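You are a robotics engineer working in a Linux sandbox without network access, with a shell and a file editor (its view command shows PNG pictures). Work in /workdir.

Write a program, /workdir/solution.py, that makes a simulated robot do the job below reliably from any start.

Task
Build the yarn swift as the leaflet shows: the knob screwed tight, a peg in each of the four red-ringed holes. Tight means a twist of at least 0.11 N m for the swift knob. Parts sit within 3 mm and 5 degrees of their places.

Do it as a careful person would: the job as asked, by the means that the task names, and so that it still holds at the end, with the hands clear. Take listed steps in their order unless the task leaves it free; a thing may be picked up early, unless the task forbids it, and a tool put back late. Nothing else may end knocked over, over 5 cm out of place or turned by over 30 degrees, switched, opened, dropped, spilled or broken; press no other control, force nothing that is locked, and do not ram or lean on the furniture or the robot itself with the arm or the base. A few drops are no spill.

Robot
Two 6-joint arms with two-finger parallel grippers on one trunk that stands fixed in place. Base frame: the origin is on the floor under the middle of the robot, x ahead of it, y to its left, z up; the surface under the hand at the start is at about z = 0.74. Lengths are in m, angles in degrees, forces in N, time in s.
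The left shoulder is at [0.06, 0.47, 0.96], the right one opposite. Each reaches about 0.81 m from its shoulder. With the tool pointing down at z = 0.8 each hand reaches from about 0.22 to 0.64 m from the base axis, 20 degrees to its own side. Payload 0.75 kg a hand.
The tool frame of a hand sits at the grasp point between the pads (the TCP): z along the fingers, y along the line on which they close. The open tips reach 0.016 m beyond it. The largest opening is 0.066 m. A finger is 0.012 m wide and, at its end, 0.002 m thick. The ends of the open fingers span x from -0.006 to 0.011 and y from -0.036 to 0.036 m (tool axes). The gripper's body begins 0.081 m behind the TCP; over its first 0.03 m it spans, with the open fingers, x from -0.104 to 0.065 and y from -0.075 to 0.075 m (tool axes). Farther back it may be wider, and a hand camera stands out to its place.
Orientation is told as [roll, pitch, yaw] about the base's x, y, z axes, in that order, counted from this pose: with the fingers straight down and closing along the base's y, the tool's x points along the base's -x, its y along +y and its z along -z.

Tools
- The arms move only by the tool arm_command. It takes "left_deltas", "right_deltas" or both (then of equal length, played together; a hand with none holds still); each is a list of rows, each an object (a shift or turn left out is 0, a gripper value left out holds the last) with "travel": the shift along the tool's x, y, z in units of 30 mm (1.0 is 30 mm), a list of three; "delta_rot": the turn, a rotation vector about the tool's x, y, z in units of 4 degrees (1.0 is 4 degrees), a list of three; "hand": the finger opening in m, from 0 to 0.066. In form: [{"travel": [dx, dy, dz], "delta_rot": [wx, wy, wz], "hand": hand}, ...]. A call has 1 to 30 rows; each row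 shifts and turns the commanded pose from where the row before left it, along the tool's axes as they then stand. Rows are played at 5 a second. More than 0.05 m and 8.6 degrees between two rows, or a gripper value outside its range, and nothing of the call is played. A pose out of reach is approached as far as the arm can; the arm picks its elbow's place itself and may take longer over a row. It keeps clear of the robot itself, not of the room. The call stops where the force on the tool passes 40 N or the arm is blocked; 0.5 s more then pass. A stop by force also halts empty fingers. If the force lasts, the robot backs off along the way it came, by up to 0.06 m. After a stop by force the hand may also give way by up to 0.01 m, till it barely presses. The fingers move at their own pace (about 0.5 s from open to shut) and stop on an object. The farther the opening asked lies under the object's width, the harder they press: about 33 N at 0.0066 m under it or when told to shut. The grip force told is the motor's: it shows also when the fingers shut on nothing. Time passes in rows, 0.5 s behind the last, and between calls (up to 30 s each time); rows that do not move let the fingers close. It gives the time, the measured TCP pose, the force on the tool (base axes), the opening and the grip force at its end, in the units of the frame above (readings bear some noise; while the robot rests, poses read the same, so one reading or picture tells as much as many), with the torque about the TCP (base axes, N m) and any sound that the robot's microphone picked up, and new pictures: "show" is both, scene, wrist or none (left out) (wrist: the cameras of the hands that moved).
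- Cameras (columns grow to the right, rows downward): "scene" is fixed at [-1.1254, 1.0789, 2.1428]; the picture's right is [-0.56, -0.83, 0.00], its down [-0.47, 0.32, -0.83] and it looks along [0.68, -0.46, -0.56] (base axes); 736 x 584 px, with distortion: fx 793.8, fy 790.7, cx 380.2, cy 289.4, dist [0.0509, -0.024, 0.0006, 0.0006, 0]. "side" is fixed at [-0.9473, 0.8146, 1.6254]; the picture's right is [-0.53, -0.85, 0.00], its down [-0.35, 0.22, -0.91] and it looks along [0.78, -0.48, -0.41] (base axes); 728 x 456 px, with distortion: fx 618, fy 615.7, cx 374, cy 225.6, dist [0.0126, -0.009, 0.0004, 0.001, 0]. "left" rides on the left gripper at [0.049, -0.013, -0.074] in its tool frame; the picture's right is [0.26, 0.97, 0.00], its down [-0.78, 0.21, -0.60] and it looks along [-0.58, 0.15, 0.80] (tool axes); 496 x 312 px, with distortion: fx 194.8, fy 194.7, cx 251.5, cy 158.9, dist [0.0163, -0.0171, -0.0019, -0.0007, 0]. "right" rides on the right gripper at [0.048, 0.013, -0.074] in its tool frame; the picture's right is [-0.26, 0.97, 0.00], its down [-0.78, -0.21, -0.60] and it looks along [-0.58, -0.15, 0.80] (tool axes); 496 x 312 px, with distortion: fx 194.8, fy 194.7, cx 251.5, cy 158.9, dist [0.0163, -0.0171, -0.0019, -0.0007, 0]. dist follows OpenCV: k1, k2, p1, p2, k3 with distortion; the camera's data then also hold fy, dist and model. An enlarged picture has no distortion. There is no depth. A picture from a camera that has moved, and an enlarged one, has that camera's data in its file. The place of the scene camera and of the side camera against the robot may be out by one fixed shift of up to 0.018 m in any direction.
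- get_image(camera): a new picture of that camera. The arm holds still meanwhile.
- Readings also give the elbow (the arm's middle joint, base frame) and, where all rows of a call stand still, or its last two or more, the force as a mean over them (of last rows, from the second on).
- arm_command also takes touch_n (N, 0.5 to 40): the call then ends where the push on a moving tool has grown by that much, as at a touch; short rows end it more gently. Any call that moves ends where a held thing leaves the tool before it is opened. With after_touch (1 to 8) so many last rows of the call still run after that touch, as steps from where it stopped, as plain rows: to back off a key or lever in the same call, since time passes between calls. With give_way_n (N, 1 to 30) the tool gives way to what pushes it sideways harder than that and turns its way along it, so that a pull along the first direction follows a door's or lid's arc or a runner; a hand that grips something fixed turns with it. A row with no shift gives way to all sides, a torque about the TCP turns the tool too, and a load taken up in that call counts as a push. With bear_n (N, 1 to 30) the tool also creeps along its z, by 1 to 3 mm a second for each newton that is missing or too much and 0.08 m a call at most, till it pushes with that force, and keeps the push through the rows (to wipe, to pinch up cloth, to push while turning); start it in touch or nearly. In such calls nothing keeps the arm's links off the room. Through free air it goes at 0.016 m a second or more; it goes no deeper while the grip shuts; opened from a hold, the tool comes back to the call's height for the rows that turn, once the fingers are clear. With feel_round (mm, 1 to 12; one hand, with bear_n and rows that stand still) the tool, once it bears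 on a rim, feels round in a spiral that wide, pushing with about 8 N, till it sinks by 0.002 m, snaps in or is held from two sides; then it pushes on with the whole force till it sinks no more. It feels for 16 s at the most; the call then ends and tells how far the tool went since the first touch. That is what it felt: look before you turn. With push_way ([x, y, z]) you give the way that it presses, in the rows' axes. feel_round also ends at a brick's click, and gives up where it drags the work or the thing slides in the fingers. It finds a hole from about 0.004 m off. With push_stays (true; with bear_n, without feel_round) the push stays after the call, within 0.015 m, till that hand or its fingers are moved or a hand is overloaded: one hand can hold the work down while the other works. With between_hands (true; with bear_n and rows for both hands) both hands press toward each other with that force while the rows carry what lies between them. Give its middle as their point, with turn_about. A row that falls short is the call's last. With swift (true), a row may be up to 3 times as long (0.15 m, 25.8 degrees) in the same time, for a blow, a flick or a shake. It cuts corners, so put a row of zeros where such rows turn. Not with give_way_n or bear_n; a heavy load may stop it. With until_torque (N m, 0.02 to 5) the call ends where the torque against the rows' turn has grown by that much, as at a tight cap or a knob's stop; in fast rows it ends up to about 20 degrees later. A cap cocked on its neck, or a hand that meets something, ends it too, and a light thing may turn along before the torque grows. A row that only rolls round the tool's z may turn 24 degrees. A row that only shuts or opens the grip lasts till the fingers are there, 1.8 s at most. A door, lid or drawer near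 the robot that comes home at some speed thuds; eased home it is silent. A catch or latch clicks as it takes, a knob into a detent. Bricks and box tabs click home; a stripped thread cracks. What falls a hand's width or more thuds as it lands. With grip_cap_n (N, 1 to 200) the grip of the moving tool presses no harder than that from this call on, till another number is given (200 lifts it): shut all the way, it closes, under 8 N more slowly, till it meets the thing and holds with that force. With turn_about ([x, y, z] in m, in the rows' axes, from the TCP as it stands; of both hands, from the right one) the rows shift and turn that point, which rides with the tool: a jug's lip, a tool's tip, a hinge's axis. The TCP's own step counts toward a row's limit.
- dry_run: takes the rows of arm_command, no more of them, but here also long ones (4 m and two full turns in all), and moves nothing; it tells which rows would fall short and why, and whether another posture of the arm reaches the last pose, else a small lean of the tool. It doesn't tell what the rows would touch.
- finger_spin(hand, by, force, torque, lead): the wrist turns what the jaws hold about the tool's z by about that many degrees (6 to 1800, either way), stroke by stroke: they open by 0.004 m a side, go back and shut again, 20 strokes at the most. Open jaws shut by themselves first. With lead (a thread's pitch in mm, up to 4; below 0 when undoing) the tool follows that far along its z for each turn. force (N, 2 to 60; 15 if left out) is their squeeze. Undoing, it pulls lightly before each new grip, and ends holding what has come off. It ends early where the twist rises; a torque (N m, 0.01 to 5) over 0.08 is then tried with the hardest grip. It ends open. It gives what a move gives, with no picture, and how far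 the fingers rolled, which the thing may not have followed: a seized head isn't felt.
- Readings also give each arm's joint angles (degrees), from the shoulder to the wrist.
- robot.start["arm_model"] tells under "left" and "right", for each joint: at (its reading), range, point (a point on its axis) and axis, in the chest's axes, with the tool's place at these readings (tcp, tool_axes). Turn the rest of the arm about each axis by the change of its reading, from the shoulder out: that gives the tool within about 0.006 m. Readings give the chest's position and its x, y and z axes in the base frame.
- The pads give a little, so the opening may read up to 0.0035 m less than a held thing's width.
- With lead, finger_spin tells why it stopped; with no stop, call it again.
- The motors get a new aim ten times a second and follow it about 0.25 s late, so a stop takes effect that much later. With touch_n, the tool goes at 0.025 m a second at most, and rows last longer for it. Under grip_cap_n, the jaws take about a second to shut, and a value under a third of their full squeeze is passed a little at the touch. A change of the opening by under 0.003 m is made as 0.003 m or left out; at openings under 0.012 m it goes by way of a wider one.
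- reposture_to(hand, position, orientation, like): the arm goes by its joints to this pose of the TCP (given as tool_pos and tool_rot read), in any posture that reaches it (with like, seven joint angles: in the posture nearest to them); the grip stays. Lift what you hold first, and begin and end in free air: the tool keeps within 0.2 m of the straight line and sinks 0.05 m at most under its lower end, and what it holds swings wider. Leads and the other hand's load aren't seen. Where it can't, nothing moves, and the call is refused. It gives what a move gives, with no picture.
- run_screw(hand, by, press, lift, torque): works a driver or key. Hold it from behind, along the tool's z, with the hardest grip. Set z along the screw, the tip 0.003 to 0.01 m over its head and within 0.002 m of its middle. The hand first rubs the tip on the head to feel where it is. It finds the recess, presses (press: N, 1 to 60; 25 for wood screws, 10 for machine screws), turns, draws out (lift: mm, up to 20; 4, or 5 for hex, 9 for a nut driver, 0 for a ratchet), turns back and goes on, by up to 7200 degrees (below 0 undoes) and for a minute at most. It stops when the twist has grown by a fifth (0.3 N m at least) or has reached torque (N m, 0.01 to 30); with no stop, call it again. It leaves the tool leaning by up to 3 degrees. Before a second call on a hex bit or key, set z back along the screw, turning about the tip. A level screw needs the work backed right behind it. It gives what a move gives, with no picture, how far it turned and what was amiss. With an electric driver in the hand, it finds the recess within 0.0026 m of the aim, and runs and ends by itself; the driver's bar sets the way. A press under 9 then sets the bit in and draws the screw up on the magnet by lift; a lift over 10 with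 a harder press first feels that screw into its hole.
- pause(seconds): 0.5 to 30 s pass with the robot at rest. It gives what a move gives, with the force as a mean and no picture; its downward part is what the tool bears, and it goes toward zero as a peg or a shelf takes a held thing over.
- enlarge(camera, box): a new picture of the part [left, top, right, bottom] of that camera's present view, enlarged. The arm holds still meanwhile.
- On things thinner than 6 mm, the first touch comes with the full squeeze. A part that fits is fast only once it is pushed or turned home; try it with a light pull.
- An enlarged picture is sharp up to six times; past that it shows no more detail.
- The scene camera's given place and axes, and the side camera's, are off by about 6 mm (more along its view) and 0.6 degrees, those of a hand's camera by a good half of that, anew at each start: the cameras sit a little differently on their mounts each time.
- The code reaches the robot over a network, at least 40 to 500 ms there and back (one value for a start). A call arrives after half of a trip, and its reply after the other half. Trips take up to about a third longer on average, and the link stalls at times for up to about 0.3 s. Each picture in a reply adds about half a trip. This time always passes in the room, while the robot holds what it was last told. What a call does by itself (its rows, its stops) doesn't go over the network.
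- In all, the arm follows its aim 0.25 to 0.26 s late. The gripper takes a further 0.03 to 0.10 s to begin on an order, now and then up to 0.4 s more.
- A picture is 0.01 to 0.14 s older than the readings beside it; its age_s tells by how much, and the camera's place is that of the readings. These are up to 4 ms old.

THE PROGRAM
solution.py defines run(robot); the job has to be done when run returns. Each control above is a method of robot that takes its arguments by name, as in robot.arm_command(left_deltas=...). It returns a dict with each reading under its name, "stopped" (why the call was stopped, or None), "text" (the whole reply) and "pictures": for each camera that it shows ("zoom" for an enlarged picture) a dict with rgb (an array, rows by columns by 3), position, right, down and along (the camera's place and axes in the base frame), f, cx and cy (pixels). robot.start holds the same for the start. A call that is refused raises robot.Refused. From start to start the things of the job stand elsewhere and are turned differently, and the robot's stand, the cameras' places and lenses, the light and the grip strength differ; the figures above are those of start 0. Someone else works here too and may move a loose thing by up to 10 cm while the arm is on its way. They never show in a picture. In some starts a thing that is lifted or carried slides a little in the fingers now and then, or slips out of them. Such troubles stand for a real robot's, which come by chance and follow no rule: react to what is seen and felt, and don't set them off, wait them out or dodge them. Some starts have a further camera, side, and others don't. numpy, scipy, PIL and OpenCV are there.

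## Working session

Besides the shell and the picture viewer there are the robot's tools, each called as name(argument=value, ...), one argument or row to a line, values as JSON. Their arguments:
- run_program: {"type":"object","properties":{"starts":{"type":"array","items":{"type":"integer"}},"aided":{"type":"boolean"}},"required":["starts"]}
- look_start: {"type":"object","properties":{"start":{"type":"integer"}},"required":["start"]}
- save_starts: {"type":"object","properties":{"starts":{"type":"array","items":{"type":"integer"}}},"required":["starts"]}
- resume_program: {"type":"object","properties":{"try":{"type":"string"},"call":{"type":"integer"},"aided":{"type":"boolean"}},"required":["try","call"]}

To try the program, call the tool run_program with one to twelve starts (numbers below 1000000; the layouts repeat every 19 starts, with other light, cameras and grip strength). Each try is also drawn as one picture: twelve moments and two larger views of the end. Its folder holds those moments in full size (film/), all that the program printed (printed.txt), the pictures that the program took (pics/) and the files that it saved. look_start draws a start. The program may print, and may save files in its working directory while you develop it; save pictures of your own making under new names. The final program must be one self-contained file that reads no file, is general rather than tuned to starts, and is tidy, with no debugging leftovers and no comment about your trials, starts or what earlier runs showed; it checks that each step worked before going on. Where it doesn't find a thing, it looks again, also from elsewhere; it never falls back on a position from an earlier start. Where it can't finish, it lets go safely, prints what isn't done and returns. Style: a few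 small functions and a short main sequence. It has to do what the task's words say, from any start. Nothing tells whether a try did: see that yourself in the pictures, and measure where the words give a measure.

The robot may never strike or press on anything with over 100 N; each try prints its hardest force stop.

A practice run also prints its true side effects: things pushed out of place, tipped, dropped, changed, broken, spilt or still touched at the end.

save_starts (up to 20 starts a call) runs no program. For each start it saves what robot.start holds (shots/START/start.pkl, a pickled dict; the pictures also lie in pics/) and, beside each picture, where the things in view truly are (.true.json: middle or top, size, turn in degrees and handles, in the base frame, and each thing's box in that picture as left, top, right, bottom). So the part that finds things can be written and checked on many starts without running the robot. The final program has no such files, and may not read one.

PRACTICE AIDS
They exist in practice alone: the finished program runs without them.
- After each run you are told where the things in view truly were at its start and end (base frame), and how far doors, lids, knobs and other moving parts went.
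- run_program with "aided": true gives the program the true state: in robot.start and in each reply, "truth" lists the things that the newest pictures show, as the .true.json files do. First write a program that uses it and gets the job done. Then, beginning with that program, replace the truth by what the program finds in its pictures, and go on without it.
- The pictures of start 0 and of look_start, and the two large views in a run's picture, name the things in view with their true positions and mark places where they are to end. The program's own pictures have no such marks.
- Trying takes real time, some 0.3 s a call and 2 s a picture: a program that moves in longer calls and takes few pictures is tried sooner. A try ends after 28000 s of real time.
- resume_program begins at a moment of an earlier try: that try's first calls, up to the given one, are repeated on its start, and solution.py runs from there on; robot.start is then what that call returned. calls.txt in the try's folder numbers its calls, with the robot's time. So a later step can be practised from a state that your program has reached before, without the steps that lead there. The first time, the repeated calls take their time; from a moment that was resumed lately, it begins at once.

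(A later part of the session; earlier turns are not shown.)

View /workdir/pics/sheet.png

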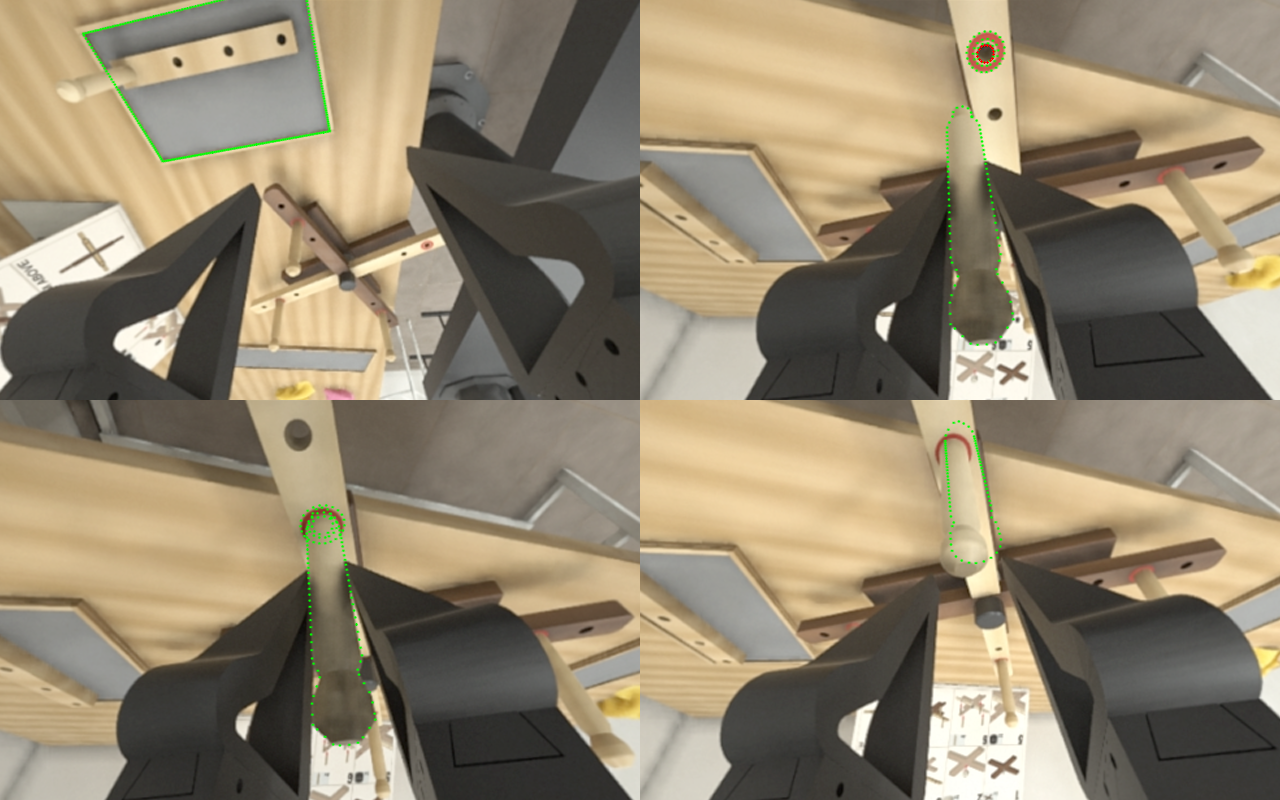

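```bash
cd /workdir && cat dev/core.py
```

```text
"""Builds the yarn swift: collar, pale arm, dark arm, knob, four pegs."""
from contextlib import suppress
from itertools import product

import cv2
import numpy as np
from scipy.optimize import least_squares
from scipy.spatial.transform import Rotation

BENCH = 0.74
DEG = np.pi / 180
OPEN = 0.066
REACH = 0.578           # shoulder to wrist, a little short of a straight arm
HAND = 0.2              # wrist to grasp point
JOINTS = [0, 1, 3, 4, 5, 6]
WIGGLE = np.sin(np.outer(np.arange(1, 25) * np.pi / 12, (2, 3, 0)))
LIFT = np.radians([0, -1.9, -0.85, 0, 0.25, 0])     # how far the command leads the joints on the way up


class Trouble(Exception):
    """A step could not be done."""


# ---------------------------------------------------------------- geometry

def frame(pos=(0, 0, 0), turn=(0, 0, 0)):
    T = np.eye(4)
    T[:3, :3], T[:3, 3] = cv2.Rodrigues(np.array(turn, float))[0], pos
    return T


def upright(pos=(0, 0, 0), yaw=0.0):
    return frame(pos, (0, 0, yaw))


def pointing(pos, yaw, lean=0.0):
    """Tool pose with the fingers down, leaning towards the direction `yaw`."""
    return upright(pos, yaw) @ frame(turn=(0, -lean, 0)) @ np.diag([-1., 1, -1, 1])


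def between(A, B):
    """Shift and rotation vector that take pose A to pose B, in A's axes."""
    D = np.linalg.inv(A) @ B
    sine = (D[[2, 0, 1], [1, 2, 0]] - D[[1, 2, 0], [2, 0, 1]]) / 2
    angle = np.arctan2(np.linalg.norm(sine), (np.trace(D) - 2) / 2)
    return np.r_[D[:3, 3], sine / np.sinc(angle / np.pi)]


def place(T, points):
    return np.asarray(points) @ T[..., :3, :3].swapaxes(-1, -2) + T[..., None, :3, 3]


def unit(v):
    return v / (np.linalg.norm(v, axis=-1, keepdims=True) + 1e-12)


def heading(T):
    return np.arctan2(-T[0, 1], T[1, 1])


def wrap(angle, period=2 * np.pi):
    return (angle + period / 2) % period - period / 2


def grid(span, step, length=0.0):
    """Level shifts that cover a square of half-width `span`, drawn out along x by `length`."""
    xs, ys = (np.arange(-round(half / step), round(half / step) + 1) * step for half in (span + length, span))
    return np.array([(x, y, 0) for x in xs for y in ys])


def raised(T, height):
    return frame((0, 0, height)) @ T


def turns(T, degrees):
    return [T @ upright(yaw=angle * DEG) for angle in degrees]


def facing(T, yaw, period):
    """T turned by a whole number of periods so that it heads nearest to `yaw`."""
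    return upright(T[:3, 3], yaw + wrap(heading(T) - yaw, period))


# ------------------------------------------------------------------ vision

def ring(radius, z, x=0.0, count=48):
    a = np.arange(count) * 2 * np.pi / count
    return np.c_[x + radius * np.cos(a), radius * np.sin(a), np.full(count, z)]


def block(low, high, radius=0.0):
    """Corner points of a box with rounded edges."""
    low, high = np.array(low), np.array(high)
    signs, ball = np.array(list(product((-1, 1), repeat=3))), unit(np.array(list(product(range(3), repeat=3))[1:]))
    return np.unique((signs[:, None] * ((high - low) / 2 + radius * (ball - 1))).reshape(-1, 3), axis=0) + (low + high) / 2


def ramp(value, zero, one):
    return np.clip((value - zero) / (one - zero), 0, 1)


class Shape:
    """A part as the camera sees it: its colour, convex solids, and the rims of holes and such."""

    def __init__(self, name, tint, solids, marks=(), width=0.0, sway=0):
        self.name, self.tint, self.solids, self.marks = name, tint, solids, list(marks)
        self.width, self.sway = width, sway     # between the fingers; degrees that it may tip there

    def outline(self, eye, step, marks=True):
        """Points on the edges seen from `eye`, and the way into the material at each."""
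        loops = []
        for solid in self.solids:
            ahead = unit(np.clip(eye, solid.min(axis=0), solid.max(axis=0)) - eye)
            right = unit(np.cross(ahead, (0.3, 0.9, 0.01)))
            seen = (solid - eye) @ np.array([right, np.cross(right, ahead), ahead]).T
            loops.append(solid[cv2.convexHull(np.float32(seen[:, :2] / seen[:, 2:]), returnPoints=False)[:, 0]])
        cones = [unit(np.cross(eye - loop, np.roll(loop, -1, 0) - loop)) for loop in loops]
        points, ways = [], []
        for k, loop in enumerate(loops + marks * self.marks):
            sides = np.roll(loop, -1, 0) - loop
            ends = np.r_[0, np.cumsum(np.linalg.norm(sides, axis=1))]
            at = np.arange(step / 2, ends[-1], step)
            i = np.searchsorted(ends, at) - 1
            on = loop[i] + unit(sides[i]) * (at - ends[i])[:, None]
            bare = np.ones(len(on), bool)
            for cone in cones[:k] + cones[k + 1:] if k < len(cones) else []:
                bare &= ((on - eye) @ cone.T).min(axis=1) < 0
            points.append(on[bare])
            ways.append(unit(np.cross(eye - on, sides[i]))[bare])
        return np.vstack(points), np.vstack(ways)


def brown(light, red, blue):
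    return ramp(red, 0.0, 0.08) * ramp(light, -0.1, -0.35) * ramp(light, -1.9, -1.5)


def blond(light, red, blue):
    return ramp(blue, 0.27, 0.19) * ramp(red, 0.02, -0.04) * ramp(light, -0.15, 0.1)


def grey(light, red, blue):
    return ramp(blue, 0.14, 0.26) * ramp(red, 0.0, -0.1)


def white(light, red, blue):
    return grey(light, red, blue) * ramp(light, -0.2, 0.05)


def black(light, red, blue):
    return -2 * light


def coal(light, red, blue):
    return ramp(red, 0.05, -0.05) * ramp(light, -0.1, -0.4)


def scarlet(light, red, blue):
    return ramp(red, 0.15, 0.45)


def turned(*profile):
    return np.vstack([ring(radius, z) for radius, z in profile])


def crossed(parts):
    return parts + [place(upright(yaw=90 * DEG), part) for part in parts]


HOLES = [ring(radius, 0.016, side * x) for side in (-1, 1)
         for radius, x in ((0.005, 0.11), (0.005, 0.15), (0.0105, 0.15), (0.005, 0.19))]
NOTCH = np.array([(0.0144, -0.014, 0.008), (0.0144, 0.014, 0.008), (0.0144, 0.014, 0.016), (0.0144, -0.014, 0.016)])
FOOT = Shape('foot', brown, crossed([block((-0.14, -0.02, 0), (0.14, 0.02, 0.022), 0.0045)]))
COLLAR = Shape('collar', white, [turned((0.018, 0), (0.018, 0.02))], [ring(0.018, 0.02), ring(0.0049, 0.02)], 0.036)
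PALE = Shape('pale arm', blond, [block((x0, -0.014, 0), (x1, 0.014, z), 0.001) for x0, x1, z in (
    (-0.22, -0.0144, 0.016), (-0.02, 0.02, 0.008), (0.0144, 0.22, 0.016))], HOLES + [ring(0.0049, 0.008), NOTCH], 0.028, 12)
DARK = Shape('dark arm', brown, [block((-0.22, -0.014, 0), (0.22, 0.014, 0.016), 0.001)], HOLES + [ring(0.0049, 0.016)], 0.028, 12)
SWIFT = Shape('swift', None, crossed(DARK.solids), crossed(HOLES))
KNOB = Shape('knob', black, [turned((0.0154, 0), (0.0154, 0.02), (0.0137, 0.022))], [], 0.032)
SEATED_PEG = Shape('peg', None, [turned((0.008, 0.014), (0.008, 0.082), (0.0056, 0.087)),
                                 turned((0.0056, 0.087), (0.0086, 0.095), (0.0086, 0.101), (0.0036, 0.106))])
PEG = Shape('peg', None, SEATED_PEG.solids + [turned((0.0038, 0), (0.0049, 0.0012), (0.0049, 0.014))], [], 0.016)
RING = Shape('red ring', scarlet, [ring(0.0105, 0)], [ring(0.007, 0), ring(0.005, 0)])
TRAY = Shape('peg tray', grey, [block((-0.124, -0.079, 0.006), (0.124, 0.079, 0.009))])


def fingers(opening):
    """Two convex solids that enclose the fingers, in the tool's frame."""
    finger = np.array([(-0.003, 0, 0.018), (0.008, 0, 0.018), (0.008, 0.002, 0.018), (0.016, 0.05, -0.042),
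                       (0.021, 0.008, -0.06), (-0.03, 0.008, -0.06), (-0.03, 0.09, -0.06)])
    return [(finger + (0, opening / 2, 0)) * (1, side, 1) for side in (-1, 1)]


def camera_pose(picture):
    T = frame(picture['position'])
    T[:3, :3] = np.array([picture['right'], picture['down'], picture['along']]).T
    return T


class View:
    """An undistorted hand-camera picture, with the camera's and the tool's pose."""

    def __init__(self, picture, joints, tool, camera, bench=None):
        self.joints, self.tool, self.camera = joints, tool, camera
        self.lens = np.array([[picture['f'], 0, picture['cx']],
                              [0, picture.get('fy', picture['f']), picture['cy']], [0, 0, 1]])
        self.rgb = cv2.undistort(picture['rgb'], self.lens, np.array(picture.get('dist', np.zeros(5))))
        self.free = np.ones(self.rgb.shape[:2], np.uint8)
        hsv = cv2.cvtColor(self.rgb, cv2.COLOR_RGB2HSV)
        self.bench = np.median(self.rgb[(hsv[..., 1] > 50) & (hsv[..., 2] > 70)], axis=0) if bench is None else bench

    def tinted(self, tint):
        """How far each pixel has a certain colour, judged against the bench."""
        r, g, b = np.moveaxis(np.log((cv2.GaussianBlur(self.rgb, (0, 0), 0.8) + 2.0) / self.bench), 2, 0)
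        return tint(g, r - g, b - g)

    def colour(self, tint, points):
        """How far the points in view have that colour, on average."""
        values = self.sample(self.tinted(tint), self.pixels(points))
        return np.nansum(values) / max(np.isfinite(values).sum(), 1)

    def pixels(self, points):
        seen = place(np.linalg.inv(self.camera), points) @ self.lens.T
        return seen[..., :2] / np.maximum(seen[..., 2:], 1e-3)

    def hide(self, points):
        """Leaves out the part of the picture that a convex solid covers."""
        ahead = place(np.linalg.inv(self.camera), points)[:, 2] > 0.005
        if ahead.any():
            hull = cv2.convexHull(self.pixels(points[ahead]).astype(np.int32))
            cv2.fillConvexPoly(self.free, hull, 0)

    def hide_part(self, shape, T, margin):
        for solid in shape.solids:
            self.hide(place(T, solid + margin * np.sign(solid - solid.mean(axis=0))))

    def sample(self, image, pixels):
        """The image at these pixels; nan where it is hidden or outside."""
        image = np.where(self.free[..., None], np.atleast_3d(image), np.nan).astype(np.float32)
        u = pixels.reshape(len(pixels), -1, 2).astype(np.float32)
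        return cv2.remap(image, u, None, cv2.INTER_LINEAR, borderValue=[np.nan] * 4).reshape(*pixels.shape[:-1], -1)

    def eye(self, T):
        return (np.linalg.inv(T) @ self.camera)[:3, 3]

    def search(self, shape, poses, shifts, step, by_colour=True):
        """Of all `poses` moved by all `shifts`, the one whose outline stands out best, and its score (0 to 1)."""
        image, best = self.tinted(shape.tint) if by_colour else np.log(self.rgb + 10.0), (-1.0, None)
        for T in poses:
            points, ways = shape.outline(self.eye(T), 2 * step, not by_colour)
            inner, outer = (self.sample(image, self.pixels(place(T, points + side * step * ways) + shifts[:, None]))
                            for side in (1, -1))
            contrast = 2 * (inner - outer)[..., 0] if by_colour else 4 * np.linalg.norm(inner - outer, axis=2)
            scores = np.nan_to_num(np.tanh(contrast)).mean(axis=1)
            if scores.max() > best[0]:
                best = (scores.max(), frame(shifts[scores.argmax()]) @ T)
        return best

    def edges(self, shape, T, window, tint=None):
        """Outline points that have an edge within `window` pixels: point, edge pixel, edge normal."""
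        eye = self.eye(T)
        points, ways = shape.outline(eye, 1.5 * np.linalg.norm(eye) / self.lens[0, 0], tint is None)
        at = self.pixels(place(T, points))
        along = unit(self.pixels(place(T, points + 1e-4 * np.cross(ways, eye - points))) - at)
        normal = along[:, ::-1] * (1, -1)
        normal *= np.sign(((self.pixels(place(T, points + 1e-4 * ways)) - at) * normal).sum(1))[:, None]
        steps = np.arange(-window - 3, window + 3.1, 0.5)
        grid = at[:, None, None] + steps[:, None, None] * normal[:, None, None] + [[-1], [0], [1]] * along[:, None, None]
        colour = np.log(self.sample(self.rgb, grid).mean(axis=2) + 10)
        slope = np.nan_to_num(np.linalg.norm(colour[:, 4:-8] - colour[:, 8:-4], axis=2))
        before, here, after = slope[:, :-2], slope[:, 1:-1], slope[:, 2:]
        strength = here * (here >= before) * (here > after) * (before * after > 0)
        if tint is not None:
            inside = self.sample(tint, grid).mean(axis=(2, 3))
            strength *= (inside[:, 13:-1] * (1 - inside[:, 1:-13]) > 0.3)
        found = (strength.max(axis=1) > 0.06) & np.isfinite(colour[:, len(steps) // 2, 0])
        pick = np.arange(len(at)), (strength * np.exp(-(steps[7:-7] / window) ** 2)).argmax(axis=1)
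        offset = steps[7:][pick[1]] + 0.25 * (before - after)[pick] / np.minimum((before - 2 * here + after)[pick], -1e-6)
        return points[found], (at + offset[:, None] * normal)[found], normal[found]

    def fit(self, shape, start, slack, windows=(6, 4, 3, 2, 2), by_colour=False):
        """Pulls the outline onto the picture's edges; `slack` is how far `start` may be out, along and about its axes.

        Returns the pose and the share of the outline in view that lies on an edge."""
        x, slack, tint = np.zeros(6), np.array(slack, float), self.tinted(shape.tint) if by_colour else None

        def misses(x):
            return ((self.pixels(place(start @ frame(x[:3], x[3:]), points)) - pixels) * normal).sum(axis=1)

        for window in windows:
            points, pixels, normal = self.edges(shape, start @ frame(x[:3], x[3:]), window, tint)
            for _ in range(4):
                miss = misses(x)
                slopes = np.array([misses(x + 1e-6 * e) - miss for e in np.eye(6)]) / 1e-6
                weighted = slopes / (1 + (4 * miss / window) ** 2)
                x -= np.linalg.solve(weighted @ slopes.T + np.diag(slack ** -2), weighted @ miss + x / slack ** 2)
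        T = start @ frame(x[:3], x[3:])
        outline = shape.outline(self.eye(T), 1.5 * np.linalg.norm(self.eye(T)) / self.lens[0, 0], not by_colour)[0]
        in_view = np.isfinite(self.sample(self.free, self.pixels(place(T, outline)))).sum()
        return T, (np.abs(misses(x)) < 0.6).sum() / max(in_view, len(outline) / 8)


# -------------------------------------------------------------------- arms

class Arm:
    """One arm. Poses are true ones: the readings corrected by the calibrated joint offsets."""

    def __init__(self, robot, side):
        self.robot, self.side, self.sign = robot, side, 1 if side == 'right' else -1
        model, chest = robot.start['arm_model'][side], np.array(robot.start['chest position'])
        self.zero = np.radians(model['at'])[JOINTS]
        self.points, self.axes = np.array(model['point'])[JOINTS] + chest, unit(np.array(model['axis'])[JOINTS])
        self.home = frame(model['tcp'] + chest, cv2.Rodrigues(np.array(model['tool_axes']).T)[0][:, 0])
        self.shoulder = self.points[1]
        self.offsets, self.sightings = np.zeros(6), []
        self.reply, self.aim, self.bench, self.parked = robot.start, None, None, False
        self.foot = None                                # where this arm last saw the foot
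        self.load = self.held = self.origin = None      # the part in the hand, its pose there, where it came from
        self.told_mount = np.linalg.inv(self.reading()) @ camera_pose(robot.start['pictures'][side])
        self.mount = self.told_mount

    def forward(self, q):
        """Tool pose at the joint angles q, and its derivative in the tool's axes."""
        T, axes, points = np.eye(4), [], []
        for axis, point, angle in zip(self.axes, self.points, q - self.zero):
            axes.append(T[:3, :3] @ axis)
            points.append(T[:3, :3] @ point + T[:3, 3])
            T = T @ frame(point, axis * angle) @ frame(-point)
        T = T @ self.home
        return T, np.c_[np.cross(axes, T[:3, 3] - points) @ T[:3, :3], axes @ T[:3, :3]].T

    def inverse(self, T):
        bearing = self.bearing(T[:3, 3] - HAND * T[:3, 2])
        q = np.array([self.sign * bearing, 0.5, 1.3, 0, 1.3, wrap(self.sign * (bearing - heading(T)))])
        for _ in range(30):
            here, slopes = self.forward(q)
            miss = between(here, T)
            if np.abs(miss).max() < 1e-7:
                return q
            q = q + np.clip(np.linalg.solve(slopes, miss), -0.4, 0.4)
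        raise Trouble(f'the {self.side} arm cannot reach {np.round(T[:3, 3], 2)}')

    def bearing(self, point):
        return np.arctan2(point[1] - self.shoulder[1], point[0] - self.shoulder[0])

    def reaches(self, T):
        return np.linalg.norm(T[:3, 3] - HAND * T[:3, 2] - self.shoulder) < REACH

    def reading(self):
        roll, pitch, yaw = np.radians(self.reply[self.side + '_tool_rot'])
        return (upright(self.reply[self.side + '_tool_pos'], yaw) @ frame(turn=(0, pitch, 0))
                @ frame(turn=(roll, 0, 0)) @ pointing((0, 0, 0), 0))

    def pose(self):
        return self.forward(self.inverse(self.reading()) + self.offsets)[0]

    def commanded(self):
        return self.forward(self.aim + self.offsets)[0]

    def push(self):
        return self.reply[self.side + '_force'][2]

    def twist(self):
        return self.reply[self.side + '_wrist_torque'][2]

    def opening(self):
        return self.reply[self.side + '_opening']

    def call(self, control, **arguments):
        """Uses one of the robot's controls and tells why it stopped, if it did."""
        try:
            self.reply, self.parked = getattr(self.robot, control)(**arguments), False
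        except self.robot.Refused as refusal:
            raise Trouble(f'the {self.side} arm refused: {refusal}')
        if self.reply['stopped']:
            self.aim = self.inverse(self.reading())
        return self.reply['stopped']

    def reposture(self, q):
        """Goes to the joint angles q, which also sets the commanded pose anew."""
        T, like = self.forward(q)[0], np.zeros(7)
        like[JOINTS] = np.degrees(q)
        angles = Rotation.from_matrix((T @ pointing((0, 0, 0), 0))[:3, :3]).as_euler('xyz', degrees=True)
        if self.call('reposture_to', hand=self.side, position=T[:3, 3].tolist(),
                     orientation=angles.tolist(), like=like.tolist()):
            raise Trouble(f'the {self.side} arm {self.reply["stopped"]}')
        self.aim = q

    def park(self):
        if not self.parked:
            if self.aim is not None:
                self.go(self.within_reach(raised(self.commanded(), max(0.99 - self.commanded()[2, 3], 0))), hand=OPEN)
            self.reposture(self.inverse(pointing((0.3, -0.55 * self.sign, 1.02), 0)))
            self.parked = True

    def play(self, path, hand=None):
        """Commands the joint angles in `path`, one row each, and lets the arm come to rest."""
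        poses = [self.forward(q)[0] for q in [self.aim, *path]]
        steps = [between(a, b) for a, b in zip(poses, poses[1:])] + [np.zeros(6)] * 2
        rows = [{'travel': (s[:3] / 0.03).tolist(), 'delta_rot': (s[3:] / (4 * DEG)).tolist()} for s in steps]
        if hand is not None:
            rows[0]['hand'] = hand
        for i in range(0, len(rows), 30):
            if self.call('arm_command', **{self.side + '_deltas': rows[i:i + 30]}):
                raise Trouble(f'the {self.side} arm {self.reply["stopped"]}')
        self.aim = [self.aim, *path][-1]

    def roll(self, angle, **limits):
        """Turns the last joint to `angle`, and tells whether something stopped it."""
        by = (angle - self.aim[5]) / DEG
        count = int(abs(by) / 23) + 1
        self.aim = np.r_[self.aim[:5], angle]
        rows = [{'delta_rot': [0, 0, by / count / 4]}] * count + [{}]
        return self.call('arm_command', **{self.side + '_deltas': rows}, **limits)

    def go(self, *goals, step=0.025, hand=None):
        """Moves through the goals on straight lines, `step` metres a row."""
        path = [self.aim]
        for goal in goals:
            q0, q1 = path[-1], self.inverse(goal) - self.offsets
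            p0, p1 = self.forward(q0)[0][:3, 3], self.forward(q1)[0][:3, 3]
            turn = np.abs(q1 - q0)[[0, 3, 4, 5]].sum()
            count = int(max(np.linalg.norm(p1 - p0), 0.2 * turn) / step) + 1
            for share in np.arange(1, count + 1) / count:
                T = self.forward(q0 + share * (q1 - q0))[0]
                T[:3, 3] = p0 + share * (p1 - p0)
                path.append(self.inverse(T))
        self.play(path[1:], hand)

    def within_reach(self, T):
        """T, drawn level towards the shoulder as far as need be."""
        wrist = T[:3, 3] - HAND * T[:3, 2] - self.shoulder
        excess = np.linalg.norm(wrist[:2]) - np.sqrt(REACH ** 2 - wrist[2] ** 2)
        return frame(-max(excess, 0) * unit(wrist * (1, 1, 0))) @ T

    def travel(self, *goals, height=0.94, hand=None):
        """Goes to the last goal by way of the others, crossing at `height` or above."""
        high = [raised(T, max(height - T[2, 3], 0)) for T in (self.commanded(), *goals)]
        self.go(*map(self.within_reach, high), goals[-1], hand=hand)

    def rise(self, height):
        """Lifts straight up, having first taken up the joints' friction."""
        self.play([self.inverse(self.reading()) + LIFT])
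        self.go(raised(self.commanded(), height), step=0.006)

    def lower(self, goal, held=np.eye(4), mouth=0.0, care=0.0005, wiggles=0, push=3.0, home=0.003):
        """Sinks the hand's load onto `goal`, steering by the readings, and returns the height that is left.

        It is lined up to within `care` before it passes the height `mouth`. Where it bears
        `push` newtons while still more than `home` too high, it is wiggled, ever wider."""
        aim, free, patience = between(goal, self.commanded() @ held), [2.0], 14
        widths = list(np.linspace(0.003, 0.006, wiggles))
        for _ in range(80):
            off, figure = between(goal, self.pose() @ held), np.zeros((1, 3))
            gap, miss = off[2] - mouth, np.linalg.norm(off[:2])
            blocked = gap < 0.016 and self.push() > max(np.median(free), 2) + push
            if off[2] < 0.0005 or self.push() > 16 or blocked and (off[2] < home or not widths):
                break
            if blocked:
                figure = widths.pop(0) * WIGGLE
            elif gap > 0 and len(widths) == wiggles:
                free.append(self.push())
                aim -= off * (0.7, 0.7, 0, 0.4, 0.4, 0.5)
                if miss > care + 0.1 * max(gap - 0.003, 0) and patience:
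                    patience -= 1
                    aim[:2] -= 0.0003 * unit(off[:2])
                else:
                    aim[2] -= np.clip(gap / 4, 0.002, 0.012)
            else:
                aim[2] -= 0.002
            self.play([self.inverse(goal @ frame(aim[:3] + shift, aim[3:]) @ np.linalg.inv(held)) - self.offsets
                       for shift in figure])
        return off[2]

    def look(self):
        picture = self.robot.get_image(camera=self.side)['pictures'][self.side]
        q = self.inverse(camera_pose(picture) @ np.linalg.inv(self.told_mount))
        tool = self.forward(q + self.offsets)[0]
        view = View(picture, q, tool, tool @ self.mount, self.bench)
        self.bench = view.bench
        for finger in fingers(self.opening()):
            view.hide(place(tool, finger))
        return view

    def look_at(self, point, distance, swing=0.0, lean=0.0):
        """Brings `point` into the free upper part of the picture, leaning further where it must, and looks."""
        sight = distance * unit(np.array([-0.3, -0.1 * self.sign, 0.95])) + self.mount[:3, 3]
        for extra in np.arange(0, 50, 3) * DEG:
            T = pointing(point, self.bearing(point), lean + extra) @ upright(yaw=swing) @ frame(-sight)
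            if self.reaches(T):
                break
        self.travel(T, height=T[2, 3], hand=OPEN)
        return self.look()

    def calibrate(self):
        """Finds the joint offsets and the camera's mount that explain all sightings of the foot; returns the misfit."""
        def unpack(x):
            return x[:6], self.told_mount @ frame(x[6:9], x[9:12]), upright((x[12], x[13], BENCH), x[14])

        def misses(x):
            offsets, mount, foot = unpack(x)
            each = [between(foot, self.forward(q + offsets)[0] @ mount @ seen) for q, seen in self.sightings]
            return np.r_[(np.array(each) / [5e-4, 5e-4, 1e-3, 0.008, 0.008, 0.004]).ravel(),
                         x[:12] / ([0.04] * 3 + [0.07] * 3 + [0.005] * 3 + [0.008] * 3),
                         between(told, self.forward(first + offsets)[0])[:3] / 0.005]

        first, seen = self.sightings[0]
        told = self.forward(first)[0]
        foot = told @ self.told_mount @ seen
        solved = least_squares(misses, np.r_[np.zeros(12), foot[:2, 3], heading(foot)], loss='soft_l1', x_scale=0.01)
        self.offsets, self.mount, self.foot = unpack(solved.x)
        return solved.cost
```

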